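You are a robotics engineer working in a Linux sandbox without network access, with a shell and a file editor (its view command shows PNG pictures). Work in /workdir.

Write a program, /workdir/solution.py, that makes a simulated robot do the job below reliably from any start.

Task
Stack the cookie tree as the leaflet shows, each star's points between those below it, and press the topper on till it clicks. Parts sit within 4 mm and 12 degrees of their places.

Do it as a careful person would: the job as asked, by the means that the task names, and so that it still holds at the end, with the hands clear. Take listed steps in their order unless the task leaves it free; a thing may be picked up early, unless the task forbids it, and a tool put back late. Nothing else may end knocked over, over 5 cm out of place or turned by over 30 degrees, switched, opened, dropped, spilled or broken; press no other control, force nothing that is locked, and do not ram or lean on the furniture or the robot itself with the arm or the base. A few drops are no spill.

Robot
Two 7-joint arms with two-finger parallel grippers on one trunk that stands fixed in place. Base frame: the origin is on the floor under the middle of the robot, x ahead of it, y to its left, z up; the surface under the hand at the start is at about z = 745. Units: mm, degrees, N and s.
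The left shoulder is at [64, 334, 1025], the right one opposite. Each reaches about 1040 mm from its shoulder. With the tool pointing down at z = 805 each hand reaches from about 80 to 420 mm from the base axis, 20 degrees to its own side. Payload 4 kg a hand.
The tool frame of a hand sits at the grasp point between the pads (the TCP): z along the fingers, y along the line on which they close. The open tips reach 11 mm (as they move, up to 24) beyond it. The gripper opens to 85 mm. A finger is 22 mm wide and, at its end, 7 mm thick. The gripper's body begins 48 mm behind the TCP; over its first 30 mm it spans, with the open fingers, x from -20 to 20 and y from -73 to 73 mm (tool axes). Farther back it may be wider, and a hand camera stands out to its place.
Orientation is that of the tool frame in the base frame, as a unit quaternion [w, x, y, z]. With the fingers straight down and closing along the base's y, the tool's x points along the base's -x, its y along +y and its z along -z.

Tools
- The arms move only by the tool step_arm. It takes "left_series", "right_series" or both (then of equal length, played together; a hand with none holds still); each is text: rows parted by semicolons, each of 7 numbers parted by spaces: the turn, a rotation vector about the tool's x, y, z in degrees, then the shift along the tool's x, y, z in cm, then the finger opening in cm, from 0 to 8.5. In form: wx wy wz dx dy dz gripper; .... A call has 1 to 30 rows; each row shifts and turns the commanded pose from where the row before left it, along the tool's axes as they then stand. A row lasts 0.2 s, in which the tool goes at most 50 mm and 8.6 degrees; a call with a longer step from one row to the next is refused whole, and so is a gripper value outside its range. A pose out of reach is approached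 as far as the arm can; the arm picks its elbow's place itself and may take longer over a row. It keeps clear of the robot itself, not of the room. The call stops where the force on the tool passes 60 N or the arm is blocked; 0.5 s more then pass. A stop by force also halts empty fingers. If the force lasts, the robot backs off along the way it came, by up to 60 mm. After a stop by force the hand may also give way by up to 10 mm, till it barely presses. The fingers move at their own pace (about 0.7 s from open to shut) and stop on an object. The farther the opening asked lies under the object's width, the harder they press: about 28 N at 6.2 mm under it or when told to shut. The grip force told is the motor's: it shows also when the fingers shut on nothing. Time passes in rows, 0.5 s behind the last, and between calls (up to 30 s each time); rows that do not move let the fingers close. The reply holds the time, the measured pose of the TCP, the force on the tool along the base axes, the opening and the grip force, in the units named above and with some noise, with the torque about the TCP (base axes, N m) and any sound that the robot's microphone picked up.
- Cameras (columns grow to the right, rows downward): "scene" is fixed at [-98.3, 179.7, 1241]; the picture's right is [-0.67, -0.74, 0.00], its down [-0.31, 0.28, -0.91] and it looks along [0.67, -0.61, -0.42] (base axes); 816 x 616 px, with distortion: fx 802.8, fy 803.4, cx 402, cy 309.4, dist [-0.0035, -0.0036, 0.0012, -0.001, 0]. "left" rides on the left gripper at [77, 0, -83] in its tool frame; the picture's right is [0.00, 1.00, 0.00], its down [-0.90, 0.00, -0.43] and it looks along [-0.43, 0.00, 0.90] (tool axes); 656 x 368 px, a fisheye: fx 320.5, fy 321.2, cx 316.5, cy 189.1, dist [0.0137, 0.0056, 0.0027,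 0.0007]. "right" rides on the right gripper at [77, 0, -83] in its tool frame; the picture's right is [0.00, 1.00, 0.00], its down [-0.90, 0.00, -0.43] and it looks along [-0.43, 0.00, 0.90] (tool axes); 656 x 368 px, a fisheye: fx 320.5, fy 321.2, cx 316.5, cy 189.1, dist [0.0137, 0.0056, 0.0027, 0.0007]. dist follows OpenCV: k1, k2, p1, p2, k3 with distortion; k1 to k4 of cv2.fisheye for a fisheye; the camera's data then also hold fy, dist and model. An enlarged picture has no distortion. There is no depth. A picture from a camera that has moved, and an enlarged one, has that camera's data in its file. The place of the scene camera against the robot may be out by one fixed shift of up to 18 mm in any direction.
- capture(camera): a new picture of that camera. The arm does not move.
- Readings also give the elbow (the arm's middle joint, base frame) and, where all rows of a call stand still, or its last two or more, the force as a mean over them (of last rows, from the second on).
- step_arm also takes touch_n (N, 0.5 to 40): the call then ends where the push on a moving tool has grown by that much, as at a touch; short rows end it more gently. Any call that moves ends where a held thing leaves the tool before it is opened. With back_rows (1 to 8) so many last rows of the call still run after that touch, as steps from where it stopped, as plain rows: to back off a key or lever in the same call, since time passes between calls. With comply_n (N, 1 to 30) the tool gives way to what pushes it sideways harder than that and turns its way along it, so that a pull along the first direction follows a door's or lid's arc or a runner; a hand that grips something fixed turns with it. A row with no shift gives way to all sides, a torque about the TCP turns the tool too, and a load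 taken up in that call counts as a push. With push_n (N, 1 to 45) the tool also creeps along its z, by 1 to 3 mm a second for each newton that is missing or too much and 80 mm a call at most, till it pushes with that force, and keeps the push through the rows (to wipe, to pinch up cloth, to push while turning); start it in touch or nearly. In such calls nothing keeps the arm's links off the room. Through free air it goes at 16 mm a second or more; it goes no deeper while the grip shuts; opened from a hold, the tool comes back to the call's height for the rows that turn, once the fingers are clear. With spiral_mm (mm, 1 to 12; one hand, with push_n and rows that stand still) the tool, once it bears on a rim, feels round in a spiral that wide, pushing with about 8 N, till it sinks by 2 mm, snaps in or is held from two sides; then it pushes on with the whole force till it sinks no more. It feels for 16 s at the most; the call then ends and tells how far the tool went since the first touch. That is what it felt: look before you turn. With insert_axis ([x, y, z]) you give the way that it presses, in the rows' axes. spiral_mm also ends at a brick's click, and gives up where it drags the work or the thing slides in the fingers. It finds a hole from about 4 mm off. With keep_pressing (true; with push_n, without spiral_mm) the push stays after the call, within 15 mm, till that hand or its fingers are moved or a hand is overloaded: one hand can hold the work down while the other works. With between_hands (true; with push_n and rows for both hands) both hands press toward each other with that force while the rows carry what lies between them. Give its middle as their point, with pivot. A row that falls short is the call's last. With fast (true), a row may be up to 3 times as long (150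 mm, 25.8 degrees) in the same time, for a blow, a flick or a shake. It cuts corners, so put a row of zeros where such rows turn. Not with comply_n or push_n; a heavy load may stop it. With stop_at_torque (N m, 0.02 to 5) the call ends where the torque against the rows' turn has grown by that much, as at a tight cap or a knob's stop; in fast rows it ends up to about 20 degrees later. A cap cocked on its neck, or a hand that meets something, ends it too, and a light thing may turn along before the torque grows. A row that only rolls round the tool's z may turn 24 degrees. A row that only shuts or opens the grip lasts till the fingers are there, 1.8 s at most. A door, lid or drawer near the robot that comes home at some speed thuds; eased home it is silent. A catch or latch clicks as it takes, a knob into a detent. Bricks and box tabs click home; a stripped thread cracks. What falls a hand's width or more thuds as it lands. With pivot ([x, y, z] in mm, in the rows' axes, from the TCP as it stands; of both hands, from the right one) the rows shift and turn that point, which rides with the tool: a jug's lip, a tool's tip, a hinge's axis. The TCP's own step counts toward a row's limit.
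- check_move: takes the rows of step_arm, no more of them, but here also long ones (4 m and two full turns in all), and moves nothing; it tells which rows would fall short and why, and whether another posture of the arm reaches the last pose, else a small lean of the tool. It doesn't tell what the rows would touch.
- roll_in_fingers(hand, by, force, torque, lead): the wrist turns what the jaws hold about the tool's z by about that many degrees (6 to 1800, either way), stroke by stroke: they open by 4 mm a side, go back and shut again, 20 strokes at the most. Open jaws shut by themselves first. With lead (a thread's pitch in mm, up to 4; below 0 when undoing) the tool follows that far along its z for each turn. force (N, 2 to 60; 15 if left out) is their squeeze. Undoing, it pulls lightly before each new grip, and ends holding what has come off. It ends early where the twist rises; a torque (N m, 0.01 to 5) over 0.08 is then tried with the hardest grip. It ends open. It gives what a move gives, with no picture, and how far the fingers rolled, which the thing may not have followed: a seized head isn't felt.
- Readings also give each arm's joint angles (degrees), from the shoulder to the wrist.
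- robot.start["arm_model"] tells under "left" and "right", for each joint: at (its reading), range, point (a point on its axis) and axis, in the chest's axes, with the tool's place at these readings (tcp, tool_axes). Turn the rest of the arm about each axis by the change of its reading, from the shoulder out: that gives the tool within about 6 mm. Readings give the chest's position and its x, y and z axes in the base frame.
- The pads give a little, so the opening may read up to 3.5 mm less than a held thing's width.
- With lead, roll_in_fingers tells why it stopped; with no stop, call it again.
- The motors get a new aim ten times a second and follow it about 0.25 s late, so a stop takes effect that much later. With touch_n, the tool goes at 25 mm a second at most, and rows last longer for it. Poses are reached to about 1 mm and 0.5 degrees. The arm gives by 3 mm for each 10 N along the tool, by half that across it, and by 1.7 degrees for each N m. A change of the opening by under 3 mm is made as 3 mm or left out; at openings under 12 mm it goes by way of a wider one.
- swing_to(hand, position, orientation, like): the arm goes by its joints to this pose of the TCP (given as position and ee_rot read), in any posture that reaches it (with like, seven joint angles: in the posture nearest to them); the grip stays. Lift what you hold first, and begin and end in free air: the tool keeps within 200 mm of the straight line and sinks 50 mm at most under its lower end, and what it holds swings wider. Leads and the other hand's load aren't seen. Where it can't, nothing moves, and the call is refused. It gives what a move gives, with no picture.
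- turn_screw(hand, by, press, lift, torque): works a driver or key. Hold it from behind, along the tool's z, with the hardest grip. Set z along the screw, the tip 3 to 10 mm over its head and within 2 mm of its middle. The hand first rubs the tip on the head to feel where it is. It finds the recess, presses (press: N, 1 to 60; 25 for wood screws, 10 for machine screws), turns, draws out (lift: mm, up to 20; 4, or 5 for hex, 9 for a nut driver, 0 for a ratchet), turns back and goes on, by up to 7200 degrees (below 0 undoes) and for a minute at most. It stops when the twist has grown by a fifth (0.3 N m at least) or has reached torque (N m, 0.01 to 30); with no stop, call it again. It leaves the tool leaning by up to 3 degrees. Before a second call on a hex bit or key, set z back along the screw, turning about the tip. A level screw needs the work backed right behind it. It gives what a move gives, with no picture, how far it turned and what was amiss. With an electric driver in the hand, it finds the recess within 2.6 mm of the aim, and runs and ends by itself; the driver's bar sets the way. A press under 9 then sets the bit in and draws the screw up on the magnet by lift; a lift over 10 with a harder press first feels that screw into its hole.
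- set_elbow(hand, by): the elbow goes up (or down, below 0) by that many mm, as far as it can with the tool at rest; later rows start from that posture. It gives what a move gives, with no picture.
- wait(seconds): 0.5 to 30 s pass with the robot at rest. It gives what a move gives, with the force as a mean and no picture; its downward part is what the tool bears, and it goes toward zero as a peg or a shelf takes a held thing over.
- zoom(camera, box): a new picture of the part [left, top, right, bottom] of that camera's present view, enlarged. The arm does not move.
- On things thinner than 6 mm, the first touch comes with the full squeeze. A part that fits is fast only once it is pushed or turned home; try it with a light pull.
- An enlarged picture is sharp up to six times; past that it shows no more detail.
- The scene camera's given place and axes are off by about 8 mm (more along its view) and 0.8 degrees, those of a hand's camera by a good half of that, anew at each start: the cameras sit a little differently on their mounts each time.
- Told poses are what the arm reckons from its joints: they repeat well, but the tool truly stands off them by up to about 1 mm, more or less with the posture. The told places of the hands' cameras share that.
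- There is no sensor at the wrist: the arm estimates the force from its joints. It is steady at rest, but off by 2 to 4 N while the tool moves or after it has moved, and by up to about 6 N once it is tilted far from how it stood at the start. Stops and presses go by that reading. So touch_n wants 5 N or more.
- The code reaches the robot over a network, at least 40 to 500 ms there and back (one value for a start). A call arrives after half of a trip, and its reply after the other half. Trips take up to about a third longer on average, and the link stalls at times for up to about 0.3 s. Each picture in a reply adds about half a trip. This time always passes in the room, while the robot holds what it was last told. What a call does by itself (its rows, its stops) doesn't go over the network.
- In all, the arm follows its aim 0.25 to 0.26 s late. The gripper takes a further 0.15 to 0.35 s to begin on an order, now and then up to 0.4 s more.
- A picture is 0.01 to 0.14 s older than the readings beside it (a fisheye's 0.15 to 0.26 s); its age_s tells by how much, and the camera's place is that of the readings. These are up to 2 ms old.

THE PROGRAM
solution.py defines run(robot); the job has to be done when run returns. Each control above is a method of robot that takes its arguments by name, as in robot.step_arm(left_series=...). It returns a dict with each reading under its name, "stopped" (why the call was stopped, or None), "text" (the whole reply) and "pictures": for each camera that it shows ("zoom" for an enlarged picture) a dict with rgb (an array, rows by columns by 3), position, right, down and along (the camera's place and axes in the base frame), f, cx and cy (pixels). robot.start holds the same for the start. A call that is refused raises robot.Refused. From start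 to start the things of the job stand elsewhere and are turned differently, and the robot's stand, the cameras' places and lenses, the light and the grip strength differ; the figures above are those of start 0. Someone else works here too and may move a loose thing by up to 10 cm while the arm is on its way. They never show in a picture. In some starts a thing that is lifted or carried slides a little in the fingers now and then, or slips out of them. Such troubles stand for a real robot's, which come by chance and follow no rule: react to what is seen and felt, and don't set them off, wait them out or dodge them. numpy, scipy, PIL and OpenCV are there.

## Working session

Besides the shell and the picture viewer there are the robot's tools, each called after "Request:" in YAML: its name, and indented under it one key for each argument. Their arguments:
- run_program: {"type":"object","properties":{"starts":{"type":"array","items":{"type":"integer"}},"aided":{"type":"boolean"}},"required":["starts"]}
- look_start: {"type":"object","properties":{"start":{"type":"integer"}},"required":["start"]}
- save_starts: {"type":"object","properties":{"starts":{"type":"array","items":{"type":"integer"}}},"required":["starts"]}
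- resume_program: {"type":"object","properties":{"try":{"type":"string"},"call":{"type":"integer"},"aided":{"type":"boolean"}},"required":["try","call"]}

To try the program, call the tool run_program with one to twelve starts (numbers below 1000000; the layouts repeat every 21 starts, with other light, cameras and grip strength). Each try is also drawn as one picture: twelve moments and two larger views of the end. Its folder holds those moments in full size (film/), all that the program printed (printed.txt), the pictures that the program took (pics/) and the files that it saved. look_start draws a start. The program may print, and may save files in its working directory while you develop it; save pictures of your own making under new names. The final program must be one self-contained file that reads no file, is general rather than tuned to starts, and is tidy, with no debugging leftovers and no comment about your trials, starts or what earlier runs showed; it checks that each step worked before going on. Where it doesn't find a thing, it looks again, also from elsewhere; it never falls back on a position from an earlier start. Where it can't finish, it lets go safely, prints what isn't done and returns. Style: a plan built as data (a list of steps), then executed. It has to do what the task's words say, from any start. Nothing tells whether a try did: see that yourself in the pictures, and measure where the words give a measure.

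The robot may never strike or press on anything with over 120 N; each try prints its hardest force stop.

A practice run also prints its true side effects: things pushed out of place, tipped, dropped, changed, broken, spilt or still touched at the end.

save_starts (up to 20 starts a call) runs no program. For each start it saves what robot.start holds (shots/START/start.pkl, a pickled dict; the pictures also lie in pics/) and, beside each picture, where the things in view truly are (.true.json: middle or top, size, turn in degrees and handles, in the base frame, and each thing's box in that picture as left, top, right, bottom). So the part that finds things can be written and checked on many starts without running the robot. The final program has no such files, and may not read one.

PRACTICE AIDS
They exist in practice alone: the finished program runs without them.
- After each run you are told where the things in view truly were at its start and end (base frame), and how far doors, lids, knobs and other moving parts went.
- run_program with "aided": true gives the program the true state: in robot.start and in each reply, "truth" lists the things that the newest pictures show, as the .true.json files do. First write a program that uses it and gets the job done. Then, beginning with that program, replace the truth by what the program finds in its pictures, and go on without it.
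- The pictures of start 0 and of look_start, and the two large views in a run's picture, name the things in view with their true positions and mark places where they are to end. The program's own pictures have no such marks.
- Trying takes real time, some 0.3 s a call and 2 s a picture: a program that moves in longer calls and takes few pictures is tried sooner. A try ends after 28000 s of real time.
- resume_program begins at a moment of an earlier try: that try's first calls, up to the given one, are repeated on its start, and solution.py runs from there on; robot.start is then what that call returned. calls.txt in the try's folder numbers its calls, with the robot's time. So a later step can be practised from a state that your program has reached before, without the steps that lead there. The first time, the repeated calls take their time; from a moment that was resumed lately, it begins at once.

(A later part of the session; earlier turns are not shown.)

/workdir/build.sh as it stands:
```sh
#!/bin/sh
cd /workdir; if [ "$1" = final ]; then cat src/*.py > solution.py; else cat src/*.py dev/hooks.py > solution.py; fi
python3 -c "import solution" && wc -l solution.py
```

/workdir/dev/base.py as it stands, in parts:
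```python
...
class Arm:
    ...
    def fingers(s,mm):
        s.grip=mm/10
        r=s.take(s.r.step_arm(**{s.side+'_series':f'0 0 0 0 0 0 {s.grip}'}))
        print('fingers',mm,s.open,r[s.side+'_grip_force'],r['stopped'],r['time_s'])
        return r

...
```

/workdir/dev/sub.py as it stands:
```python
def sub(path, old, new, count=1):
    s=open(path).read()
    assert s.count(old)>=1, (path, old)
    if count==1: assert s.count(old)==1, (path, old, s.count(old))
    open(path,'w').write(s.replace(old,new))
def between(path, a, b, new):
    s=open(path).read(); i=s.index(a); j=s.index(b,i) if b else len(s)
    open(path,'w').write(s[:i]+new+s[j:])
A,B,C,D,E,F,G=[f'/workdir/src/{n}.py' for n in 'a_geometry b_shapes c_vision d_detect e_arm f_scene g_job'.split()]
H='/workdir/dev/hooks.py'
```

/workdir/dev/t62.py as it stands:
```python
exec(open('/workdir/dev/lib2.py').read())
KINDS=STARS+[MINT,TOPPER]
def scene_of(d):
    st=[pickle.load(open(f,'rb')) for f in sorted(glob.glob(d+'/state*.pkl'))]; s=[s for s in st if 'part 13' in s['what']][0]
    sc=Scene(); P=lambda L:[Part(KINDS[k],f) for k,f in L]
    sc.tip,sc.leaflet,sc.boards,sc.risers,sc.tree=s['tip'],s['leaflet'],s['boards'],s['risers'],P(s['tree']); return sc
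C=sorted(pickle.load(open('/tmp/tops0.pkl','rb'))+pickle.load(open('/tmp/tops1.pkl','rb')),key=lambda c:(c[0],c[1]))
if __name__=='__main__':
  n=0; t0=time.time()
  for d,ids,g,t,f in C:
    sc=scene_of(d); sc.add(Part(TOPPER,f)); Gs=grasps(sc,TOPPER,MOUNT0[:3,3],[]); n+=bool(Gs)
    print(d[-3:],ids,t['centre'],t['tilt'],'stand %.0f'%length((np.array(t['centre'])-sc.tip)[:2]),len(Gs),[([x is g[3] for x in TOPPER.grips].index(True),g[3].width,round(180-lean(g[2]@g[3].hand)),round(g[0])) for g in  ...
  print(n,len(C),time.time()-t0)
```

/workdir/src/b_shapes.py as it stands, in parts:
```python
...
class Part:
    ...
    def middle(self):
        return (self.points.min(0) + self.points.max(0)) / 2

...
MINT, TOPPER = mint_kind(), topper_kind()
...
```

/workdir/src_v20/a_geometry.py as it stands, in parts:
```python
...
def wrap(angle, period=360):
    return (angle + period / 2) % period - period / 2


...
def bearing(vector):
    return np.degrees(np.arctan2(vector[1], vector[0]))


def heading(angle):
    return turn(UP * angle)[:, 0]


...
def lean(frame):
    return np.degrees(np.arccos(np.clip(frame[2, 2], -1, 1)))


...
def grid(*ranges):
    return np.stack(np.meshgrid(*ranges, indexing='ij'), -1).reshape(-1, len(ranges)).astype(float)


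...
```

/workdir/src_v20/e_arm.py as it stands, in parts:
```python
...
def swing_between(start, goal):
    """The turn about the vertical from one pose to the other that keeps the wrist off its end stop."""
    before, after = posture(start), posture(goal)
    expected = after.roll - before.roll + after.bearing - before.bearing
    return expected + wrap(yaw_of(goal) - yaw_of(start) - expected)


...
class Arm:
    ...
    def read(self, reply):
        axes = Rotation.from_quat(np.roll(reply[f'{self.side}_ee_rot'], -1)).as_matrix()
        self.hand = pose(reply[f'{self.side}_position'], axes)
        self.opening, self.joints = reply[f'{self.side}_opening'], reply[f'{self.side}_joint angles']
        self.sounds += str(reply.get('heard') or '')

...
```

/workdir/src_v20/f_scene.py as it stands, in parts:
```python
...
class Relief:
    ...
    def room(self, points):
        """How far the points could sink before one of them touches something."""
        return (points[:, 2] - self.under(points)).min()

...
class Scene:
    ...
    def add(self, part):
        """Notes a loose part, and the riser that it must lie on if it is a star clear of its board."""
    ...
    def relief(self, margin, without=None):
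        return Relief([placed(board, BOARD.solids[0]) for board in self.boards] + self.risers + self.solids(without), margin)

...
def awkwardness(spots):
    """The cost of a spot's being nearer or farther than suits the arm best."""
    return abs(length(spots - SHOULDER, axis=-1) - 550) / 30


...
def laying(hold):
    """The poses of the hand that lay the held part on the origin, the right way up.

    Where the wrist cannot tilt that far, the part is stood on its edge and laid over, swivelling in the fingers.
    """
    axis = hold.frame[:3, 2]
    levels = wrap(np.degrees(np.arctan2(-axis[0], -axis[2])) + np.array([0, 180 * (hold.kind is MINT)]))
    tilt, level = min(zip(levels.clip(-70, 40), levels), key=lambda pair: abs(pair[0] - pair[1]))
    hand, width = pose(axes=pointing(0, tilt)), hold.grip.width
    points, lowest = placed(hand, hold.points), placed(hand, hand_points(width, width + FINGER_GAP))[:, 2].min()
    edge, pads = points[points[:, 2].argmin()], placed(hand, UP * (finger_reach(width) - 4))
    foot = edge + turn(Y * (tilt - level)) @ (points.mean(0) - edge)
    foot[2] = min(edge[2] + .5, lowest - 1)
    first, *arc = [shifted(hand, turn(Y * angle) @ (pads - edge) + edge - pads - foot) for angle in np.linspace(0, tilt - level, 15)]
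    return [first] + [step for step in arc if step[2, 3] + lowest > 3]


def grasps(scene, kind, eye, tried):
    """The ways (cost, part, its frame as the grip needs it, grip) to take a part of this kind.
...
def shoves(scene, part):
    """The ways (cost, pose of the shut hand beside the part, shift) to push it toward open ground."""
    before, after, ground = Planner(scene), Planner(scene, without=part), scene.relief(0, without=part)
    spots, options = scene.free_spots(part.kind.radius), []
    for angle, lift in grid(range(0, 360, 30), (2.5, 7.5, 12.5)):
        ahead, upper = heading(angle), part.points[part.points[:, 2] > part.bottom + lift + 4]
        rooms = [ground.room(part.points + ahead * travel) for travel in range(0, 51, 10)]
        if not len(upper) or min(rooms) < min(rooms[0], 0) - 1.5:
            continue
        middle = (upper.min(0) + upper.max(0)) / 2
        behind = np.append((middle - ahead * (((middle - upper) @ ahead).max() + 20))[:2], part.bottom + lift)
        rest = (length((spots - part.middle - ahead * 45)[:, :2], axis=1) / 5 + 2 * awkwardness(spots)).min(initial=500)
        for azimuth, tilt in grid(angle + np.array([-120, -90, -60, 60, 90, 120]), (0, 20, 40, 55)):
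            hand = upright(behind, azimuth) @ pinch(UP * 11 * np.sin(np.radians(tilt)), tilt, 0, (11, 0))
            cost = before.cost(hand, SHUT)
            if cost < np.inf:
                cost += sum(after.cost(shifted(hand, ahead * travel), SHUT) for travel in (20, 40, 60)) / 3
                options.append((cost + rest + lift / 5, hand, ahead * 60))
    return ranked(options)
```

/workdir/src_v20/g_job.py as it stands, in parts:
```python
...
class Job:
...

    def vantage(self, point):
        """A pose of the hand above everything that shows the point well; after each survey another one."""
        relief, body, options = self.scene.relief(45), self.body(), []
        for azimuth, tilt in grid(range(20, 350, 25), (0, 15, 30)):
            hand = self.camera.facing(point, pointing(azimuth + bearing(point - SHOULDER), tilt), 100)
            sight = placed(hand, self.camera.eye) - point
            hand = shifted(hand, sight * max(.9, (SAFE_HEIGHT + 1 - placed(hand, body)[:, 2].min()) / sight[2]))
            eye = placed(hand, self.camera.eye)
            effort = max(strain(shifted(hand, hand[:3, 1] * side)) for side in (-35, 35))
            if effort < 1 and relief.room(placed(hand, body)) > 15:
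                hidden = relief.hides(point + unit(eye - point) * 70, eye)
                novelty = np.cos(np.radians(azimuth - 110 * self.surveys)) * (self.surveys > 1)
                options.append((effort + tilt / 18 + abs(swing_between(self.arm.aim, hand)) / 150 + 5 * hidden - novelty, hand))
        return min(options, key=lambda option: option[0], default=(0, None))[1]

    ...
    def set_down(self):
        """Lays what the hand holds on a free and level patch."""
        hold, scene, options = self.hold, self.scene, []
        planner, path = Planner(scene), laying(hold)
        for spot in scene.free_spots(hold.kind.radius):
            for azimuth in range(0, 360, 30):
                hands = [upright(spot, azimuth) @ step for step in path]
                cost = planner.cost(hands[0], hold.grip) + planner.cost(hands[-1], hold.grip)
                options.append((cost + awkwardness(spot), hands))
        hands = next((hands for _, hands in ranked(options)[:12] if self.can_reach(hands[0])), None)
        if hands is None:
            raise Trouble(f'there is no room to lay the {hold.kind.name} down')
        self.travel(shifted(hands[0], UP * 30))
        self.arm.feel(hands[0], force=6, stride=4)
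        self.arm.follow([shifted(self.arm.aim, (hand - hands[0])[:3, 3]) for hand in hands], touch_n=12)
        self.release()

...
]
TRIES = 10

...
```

```bash
cd /workdir && python3 - <<'E'
exec(open('/workdir/dev/sub.py').read())
sub(F,'''    Where the wrist cannot tilt that far, the part is stood on its edge and laid over, swivelling in the fingers.
    """
    axis = hold.frame[:3, 2]
    levels = wrap(np.degrees(np.arctan2(-axis[0], -axis[2])) + np.array([0, 180 * (hold.kind is MINT)]))
''','''    Where the wrist cannot tilt that far, the part is stood on its edge and laid over, swivelling in the fingers.
    One that is held by its top and bottom is laid on its side.
    """
    by_ends = abs(hold.frame[1, 2]) > .7
    axis, either_way = hold.frame[:3, 1 if by_ends else 2], by_ends or hold.kind is MINT
    levels = wrap(np.degrees(np.arctan2(-axis[0], -axis[2])) + np.array([0, 180 * either_way]))
''')
sub(G,'''        """Lays what the hand holds on a free and level patch."""
''','''        """Lays what the hand holds on a free and level patch, each time turned somewhat differently."""
''')
sub(G,'''                options.append((cost + awkwardness(spot), hands))
''','''                options.append((cost + awkwardness(spot) - 3 * self.novelty(azimuth), hands))
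''')
sub(G,'''                novelty = np.cos(np.radians(azimuth - 110 * self.surveys)) * (self.surveys > 1)
                options.append((effort + tilt / 18 + abs(swing_between(self.arm.aim, hand)) / 150 + 5 * hidden - novelty, hand))
''','''                detour = abs(swing_between(self.arm.aim, hand)) / 150
                options.append((effort + tilt / 18 + detour + 5 * hidden - self.novelty(azimuth), hand))
''')
sub(G,'''    def vantage(self, point):
        """A pose of the hand above everything that shows the point well; after each survey another one."""
''','''    def novelty(self, azimuth):
        """Favours another side after each fresh survey, so that a retry does not repeat what failed."""
        return np.cos(np.radians(azimuth - 110 * self.surveys)) * (self.surveys > 1)

    def vantage(self, point):
        """A pose of the hand above everything that shows the point well."""
''')
E
./build.sh; cat dev/lib2.py | head -30; time python3 dev/t62.py | tail -52
```

```text
1873 solution.py
exec(open('/workdir/dev/lib.py').read())
class Run:
    def __init__(s,d):
        s.d=d; s.rec={r[0]:r for r in pickle.load(open(d+'/views.pkl','rb'))}; s.files=[f for f in sorted(glob.glob(d+'/pics/*.png'),key=lambda f:int(f.split('/')[-1].split('_')[0])) if '/000_' not in f]
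        s.log=open(d+'/log.txt').read().splitlines()
    def view(s,i):
        _,hand,C,op,T=s.rec[i]; c=loadpic(s.files[i-1]); v=View(c,told(c),C,hand,op); v.index=i; v.truth=T; return v
126 [250, 251] [622.0, -533.0, 761.0] 74 stand 98 5 [(55, 52, 41, 70), (29, 52, 41, 71), (53, 52, 28, 71)] 
126 [260, 261] [656.0, -534.0, 761.0] 74 stand 105 1 [(31, 52, 54, 75)] 
126 [270, 271] [690.0, -533.0, 761.0] 74 stand 119 1 [(31, 52, 54, 71)] 
126 [280, 281] [724.0, -533.0, 761.0] 74 stand 141 7 [(55, 52, 40, 69), (29, 52, 40, 69), (51, 52, 18, 69)] 
126 [290, 291] [740.0, -491.0, 754.0] 98 stand 131 1 [(7, 39, 34, 70)] 
126 [298, 299] [740.0, -491.0, 754.0] 98 stand 131 0 [] 0
126 [312, 313] [529.0, -129.0, 764.0] 98 stand 320 17 [(4, 39, 36, 51), (5, 39, 8, 52), (6, 39, 8, 59)] 
128 [222, 223] [403.0, -834.0, 754.0] 98 stand 451 11 [(4, 39, 36, 51), (5, 39, 8, 52), (6, 39, 8, 60)] 
129 [222, 223] [581.0, -527.0, 758.0] 83 stand 99 1 [(4, 39, 22, 55)] 
132 [194, 195] [595.0, -757.0, 764.0] 98 stand 325 13 [(7, 39, 34, 61), (8, 39, 34, 62), (47, 52, 51, 69)] 
132 [208, 209] [589.0, -131.0, 764.0] 98 stand 324 17 [(4, 39, 36, 51), (5, 39, 8, 52), (6, 39, 8, 59)] 
132 [236, 237] [611.0, -231.0, 771.0] 76 stand 222 20 [(1, 10, 43, 51), (2, 10, 15, 53), (29, 52, 21, 69)] 
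132 [264, 265] [586.0, -384.0, 754.0] 98 stand 109 5 [(14, 52, 10, 70), (40, 52, 10, 71), (47, 52, 51, 71)] 
132 [274, 275] [555.0, -396.0, 754.0] 98 stand 131 17 [(5, 39, 8, 54), (6, 39, 8, 60), (7, 39, 34, 60)] 
137 [247, 248] [554.0, -555.0, 764.0] 98 stand 137 12 [(11, 39, 8, 58), (13, 39, 34, 61), (12, 39, 34, 61)] 
137 [261, 262] [447.0, -594.0, 754.0] 98 stand 218 7 [(5, 39, 8, 56), (6, 39, 8, 61), (8, 39, 34, 62)] 
137 [271, 272] [446.0, -641.0, 754.0] 98 stand 258 10 [(4, 39, 35, 57), (5, 39, 7, 59), (6, 39, 7, 63)] 
137 [299, 300] [548.0, -330.0, 760.0] 79 stand 96 0 [] 8
137 [309, 310] [541.0, -335.0, 759.0] 81 stand 94 3 [(5, 39, 9, 56), (4, 39, 19, 57), (6, 39, 9, 61)] 
137 [319, 320] [570.0, -336.0, 759.0] 81 stand 85 0 [] 5
137 [329, 330] [530.0, -340.0, 758.0] 83 stand 95 3 [(37, 52, 13, 72), (15, 52, 8, 74), (63, 52, 13, 74)] 
137 [339, 340] [488.0, -349.0, 754.0] 98 stand 116 0 [] 4
137 [349, 350] [490.0, -355.0, 754.0] 98 stand 111 0 [] 0
137 [357, 358] [490.0, -355.0, 754.0] 98 stand 111 0 [] 0
137 [365, 366] [490.0, -355.0, 754.0] 98 stand 111 0 [] 0
138 [194, 195] [501.0, -847.0, 754.0] 98 stand 423 12 [(12, 39, 35, 60), (13, 39, 35, 62), (45, 52, 25, 68)] 
138 [208, 209] [590.0, -130.0, 764.0] 98 stand 300 15 [(9, 39, 36, 52), (10, 39, 8, 53), (11, 39, 8, 59)] 
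138 [250, 251] [532.0, -346.0, 758.0] 83 stand 91 2 [(35, 52, 10, 71), (28, 52, 53, 72)] 
138 [260, 261] [527.0, -353.0, 754.0] 98 stand 87 0 [] 0
138 [268, 269] [527.0, -353.0, 754.0] 98 stand 87 0 [] 0
138 [276, 277] [527.0, -353.0, 754.0] 98 stand 87 0 [] 0
139 [228, 229] [521.0, -707.0, 764.0] 98 stand 278 16 [(4, 39, 37, 51), (5, 39, 9, 52), (6, 39, 9, 60)] 
140 [203, 204] [748.0, -761.0, 754.0] 98 stand 307 1 [(9, 39, 36, 51)] 
142 [194, 195] [604.0, -783.0, 764.0] 98 stand 298 13 [(8, 39, 34, 62), (7, 39, 34, 63), (13, 39, 36, 63)] 
142 [208, 209] [422.0, -621.0, 754.0] 98 stand 213 15 [(10, 39, 7, 54), (11, 39, 7, 58), (13, 39, 35, 61)] 
142 [236, 237] [561.0, -403.0, 757.0] 84 stand 86 3 [(30, 52, 38, 74), (56, 52, 38, 75), (54, 52, 53, 95)] 
142 [246, 247] [586.0, -401.0, 757.0] 86 stand 84 0 [] 6
142 [256, 257] [570.0, -403.0, 757.0] 84 stand 84 0 [] 5
142 [266, 267] [531.0, -410.0, 758.0] 85 stand 93 3 [(30, 52, 55, 71), (15, 52, 7, 72), (36, 52, 11, 75)] 
142 [276, 277] [524.0, -416.0, 754.0] 98 stand 93 0 [] 1
142 [286, 287] [511.0, -432.0, 754.0] 98 stand 92 0 [] 0
142 [294, 295] [511.0, -432.0, 754.0] 98 stand 92 0 [] 0
142 [302, 303] [511.0, -432.0, 754.0] 98 stand 92 0 [] 0
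142 [312, 313] [493.0, -440.0, 754.0] 98 stand 103 3 [(14, 52, 9, 73), (62, 52, 22, 75), (36, 52, 22, 77)] 
142 [322, 323] [452.0, -455.0, 754.0] 98 stand 137 11 [(4, 39, 36, 54), (5, 39, 8, 55), (6, 39, 8, 59)] 
142 [336, 337] [402.0, -654.0, 754.0] 98 stand 249 9 [(9, 39, 36, 52), (10, 39, 8, 54), (11, 39, 8, 58)] 
142 [364, 365] [520.0, -430.0, 754.0] 98 stand 86 0 [] 3
142 [374, 375] [495.0, -457.0, 754.0] 98 stand 95 2 [(14, 52, 10, 72), (40, 52, 10, 92)] 
142 [384, 385] [486.0, -485.0, 754.0] 98 stand 100 5 [(9, 39, 34, 52), (14, 52, 10, 72), (16, 52, 10, 72)] 
146 [194, 195] [571.0, -647.0, 764.0] 98 stand 223 20 [(5, 39, 8, 55), (56, 52, 55, 68), (58, 52, 40, 68)] 
33 50 10.863693237304688
real	0m11.530s
user	0m11.266s
sys	0m0.262s
```

```bash
cd /workdir && cat > dev/t64.py <<'E'
exec(open('/workdir/dev/t62.py').read().split("if __name__")[0])
seen=set()
for d,ids,g,t,f in C:
    key=(d,tuple(t['centre']))
    if key in seen: continue
    seen.add(key)
    sc=scene_of(d); sc.add(Part(TOPPER,f)); part=sc.loose[0]
    if grasps(sc,TOPPER,MOUNT0[:3,3],[]): continue
    S=shoves(sc,part)
    ground=sc.relief(0,without=part)
    R={a:[round(float(ground.room(part.points+heading(a)*tr))) for tr in range(0,51,10)] for a in range(0,360,15)}
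    ok=[a for a,r in R.items() if min(r)>=min(r[0],0)-1.5]
    ok2=[a for a,r in R.items() if min(r[:4])>=min(r[0],0)-1.5]
    print(d[-3:],ids,t['centre'],'shoves',len(S),'axis',round(bearing(f[:3,2])),'from stand',round(bearing(part.middle-sc.tip)),'free dirs',ok,'short',ok2)
E
python3 dev/t64.py
```

```text
137 [299, 300] [548.0, -330.0, 760.0] shoves 8 axis 61 from stand 110 free dirs [180, 195, 210] short [180, 195, 210]
137 [319, 320] [570.0, -336.0, 759.0] shoves 5 axis 28 from stand 99 free dirs [15, 30, 45, 60, 75, 90, 105, 120, 135, 150, 165, 180, 195, 210] short [15, 30, 45, 60, 75, 90, 105, 120, 135, 150, 165, 180, 195, 210]
137 [339, 340] [488.0, -349.0, 754.0] shoves 4 axis 33 from stand 142 free dirs [165, 180, 195, 210, 225, 240, 255, 270] short [165, 180, 195, 210, 225, 240, 255, 270, 285]
137 [349, 350] [490.0, -355.0, 754.0] shoves 0 axis 54 from stand 144 free dirs [135, 150, 165, 180, 195, 210, 225, 240, 255] short [0, 135, 150, 165, 180, 195, 210, 225, 240, 255, 270]
138 [260, 261] [527.0, -353.0, 754.0] shoves 0 axis 45 from stand 119 free dirs [180, 195, 210] short [180, 195, 210]
142 [246, 247] [586.0, -401.0, 757.0] shoves 6 axis 10 from stand 91 free dirs [0, 15, 30, 45, 60, 75, 90, 105, 120, 135, 150, 165, 180, 195, 345] short [0, 15, 30, 45, 60, 75, 90, 105, 120, 135, 150, 165, 180, 195, 345]
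142 [256, 257] [570.0, -403.0, 757.0] shoves 5 axis 25 from stand 101 free dirs [15, 30, 45, 60, 75, 90, 105, 120, 135, 150, 165, 180] short [15, 30, 45, 60, 75, 90, 105, 120, 135, 150, 165, 180]
142 [276, 277] [524.0, -416.0, 754.0] shoves 1 axis 49 from stand 134 free dirs [180, 195, 210, 225] short [180, 195, 210, 225]
142 [286, 287] [511.0, -432.0, 754.0] shoves 0 axis 62 from stand 144 free dirs [165, 180, 195, 210, 225, 240] short [165, 180, 195, 210, 225, 240]
142 [364, 365] [520.0, -430.0, 754.0] shoves 3 axis -144 from stand 139 free dirs [180, 195, 210, 225] short [165, 180, 195, 210, 225]
```

```bash
cd /workdir && cp src/f_scene.py /tmp/f_keep.py && python3 - <<'E'
exec(open('/workdir/dev/sub.py').read())
sub(F,"for angle, lift in grid(range(0, 360, 30), (2.5, 7.5, 12.5)):","for angle, lift in grid(range(0, 360, 15), (2.5, 7.5, 12.5, 14.5)):")
sub(F,"part.bottom + lift + 4]","part.bottom + lift + 3]")
E
./build.sh; time python3 dev/t64.py | cut -c1-90; cat > /tmp/why.py <<'E'
exec(open('/workdir/dev/t62.py').read().split("if __name__")[0])
for d,ids,g,t,f in C:
    if (d[-3:],ids[0]) not in (('137',349),('138',260),('142',286),('126',298)): continue
    sc=scene_of(d); sc.add(Part(TOPPER,f)); part=sc.loose[0]
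    print(d[-3:],ids,len(grasps(sc,TOPPER,MOUNT0[:3,3],[])),[(round(c),h[:3,3].round(),round(180-lean(h)),round(bearing(s))) for c,h,s in shoves(sc,part)[:3]], part.middle.round(), part.bottom, [round(s[:,2].max(),1) for s in part.solids])
E
python3 /tmp/why.py
```

```text
1873 solution.py
137 [299, 300] [548.0, -330.0, 760.0] shoves 25 axis 61 from stand 110 free dirs [180, 195
137 [319, 320] [570.0, -336.0, 759.0] shoves 20 axis 28 from stand 99 free dirs [15, 30, 4
137 [339, 340] [488.0, -349.0, 754.0] shoves 19 axis 33 from stand 142 free dirs [165, 180
137 [349, 350] [490.0, -355.0, 754.0] shoves 10 axis 54 from stand 144 free dirs [135, 150
138 [260, 261] [527.0, -353.0, 754.0] shoves 3 axis 45 from stand 119 free dirs [180, 195,
142 [246, 247] [586.0, -401.0, 757.0] shoves 40 axis 10 from stand 91 free dirs [0, 15, 30
142 [256, 257] [570.0, -403.0, 757.0] shoves 19 axis 25 from stand 101 free dirs [15, 30, 
142 [276, 277] [524.0, -416.0, 754.0] shoves 5 axis 49 from stand 134 free dirs [180, 195,
142 [286, 287] [511.0, -432.0, 754.0] shoves 3 axis 62 from stand 144 free dirs [165, 180,
142 [364, 365] [520.0, -430.0, 754.0] shoves 14 axis -144 from stand 139 free dirs [180, 1
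126 [298, 299] 0 [] [ 740. -491.  756.] 745.1914351682098 [np.float64(767.5), np.float64(757.8), np.float64(759.0), np.float64(761.0), np.float64(759.1), np.float64(757.8)]
137 [349, 350] 0 [(22, array([ 487., -329.,  785.]), 40, -120), (24, array([ 485., -326.,  782.]), 55, -120), (24, array([ 525., -339.,  779.]), 20, -165)] [ 490. -357.  756.] 745.0 [np.float64(767.1), np.float64(757.8), np.float64(759.0), np.float64(760.9), np.float64(759.0), np.float64(757.8)]
138 [260, 261] 0 [(25, array([ 532., -333.,  782.]), 55, -150), (25, array([ 542., -334.,  785.]), 40, -150), (29, array([ 544., -333.,  783.]), 40, -150)] [ 527. -353.  756.] 745.0 [np.float64(767.1), np.float64(757.9), np.float64(758.0), np.float64(759.6), np.float64(760.2), np.float64(758.4)]
142 [286, 287] 0 [(20, array([ 511., -408.,  785.]), 40, -120), (22, array([ 508., -404.,  782.]), 55, -120), (24, array([ 521., -410.,  785.]), 40, -135)] [ 514. -433.  756.] 745.0 [np.float64(767.0), np.float64(758.0), np.float64(759.2), np.float64(761.0), np.float64(759.1), np.float64(758.0)]
real	0m15.650s
user	0m15.196s
sys	0m0.293s
```

```bash
cd /workdir && python3 - <<'E'
exec(open('/workdir/dev/sub.py').read())
sub(F,"(2.5, 7.5, 12.5, 14.5)","(2.5, 7.5, 14.5)")
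sub(G,"TRIES = 10","TRIES = 14")
E
./build.sh; python3 dev/t64.py | cut -c1-70; echo "dict(id=5, modes=['late'], topper=3, star=0, mint=0, limit=5600)" > STRESS; cp -r src src_v21
```

```text
1873 solution.py
137 [299, 300] [548.0, -330.0, 760.0] shoves 13 axis 61 from stand 110
137 [319, 320] [570.0, -336.0, 759.0] shoves 12 axis 28 from stand 99 
137 [339, 340] [488.0, -349.0, 754.0] shoves 11 axis 33 from stand 142
137 [349, 350] [490.0, -355.0, 754.0] shoves 9 axis 54 from stand 144 
138 [260, 261] [527.0, -353.0, 754.0] shoves 2 axis 45 from stand 119 
142 [246, 247] [586.0, -401.0, 757.0] shoves 21 axis 10 from stand 91 
142 [256, 257] [570.0, -403.0, 757.0] shoves 10 axis 25 from stand 101
142 [276, 277] [524.0, -416.0, 754.0] shoves 2 axis 49 from stand 134 
142 [286, 287] [511.0, -432.0, 754.0] shoves 3 axis 62 from stand 144 
142 [364, 365] [520.0, -430.0, 754.0] shoves 7 axis -144 from stand 13
```

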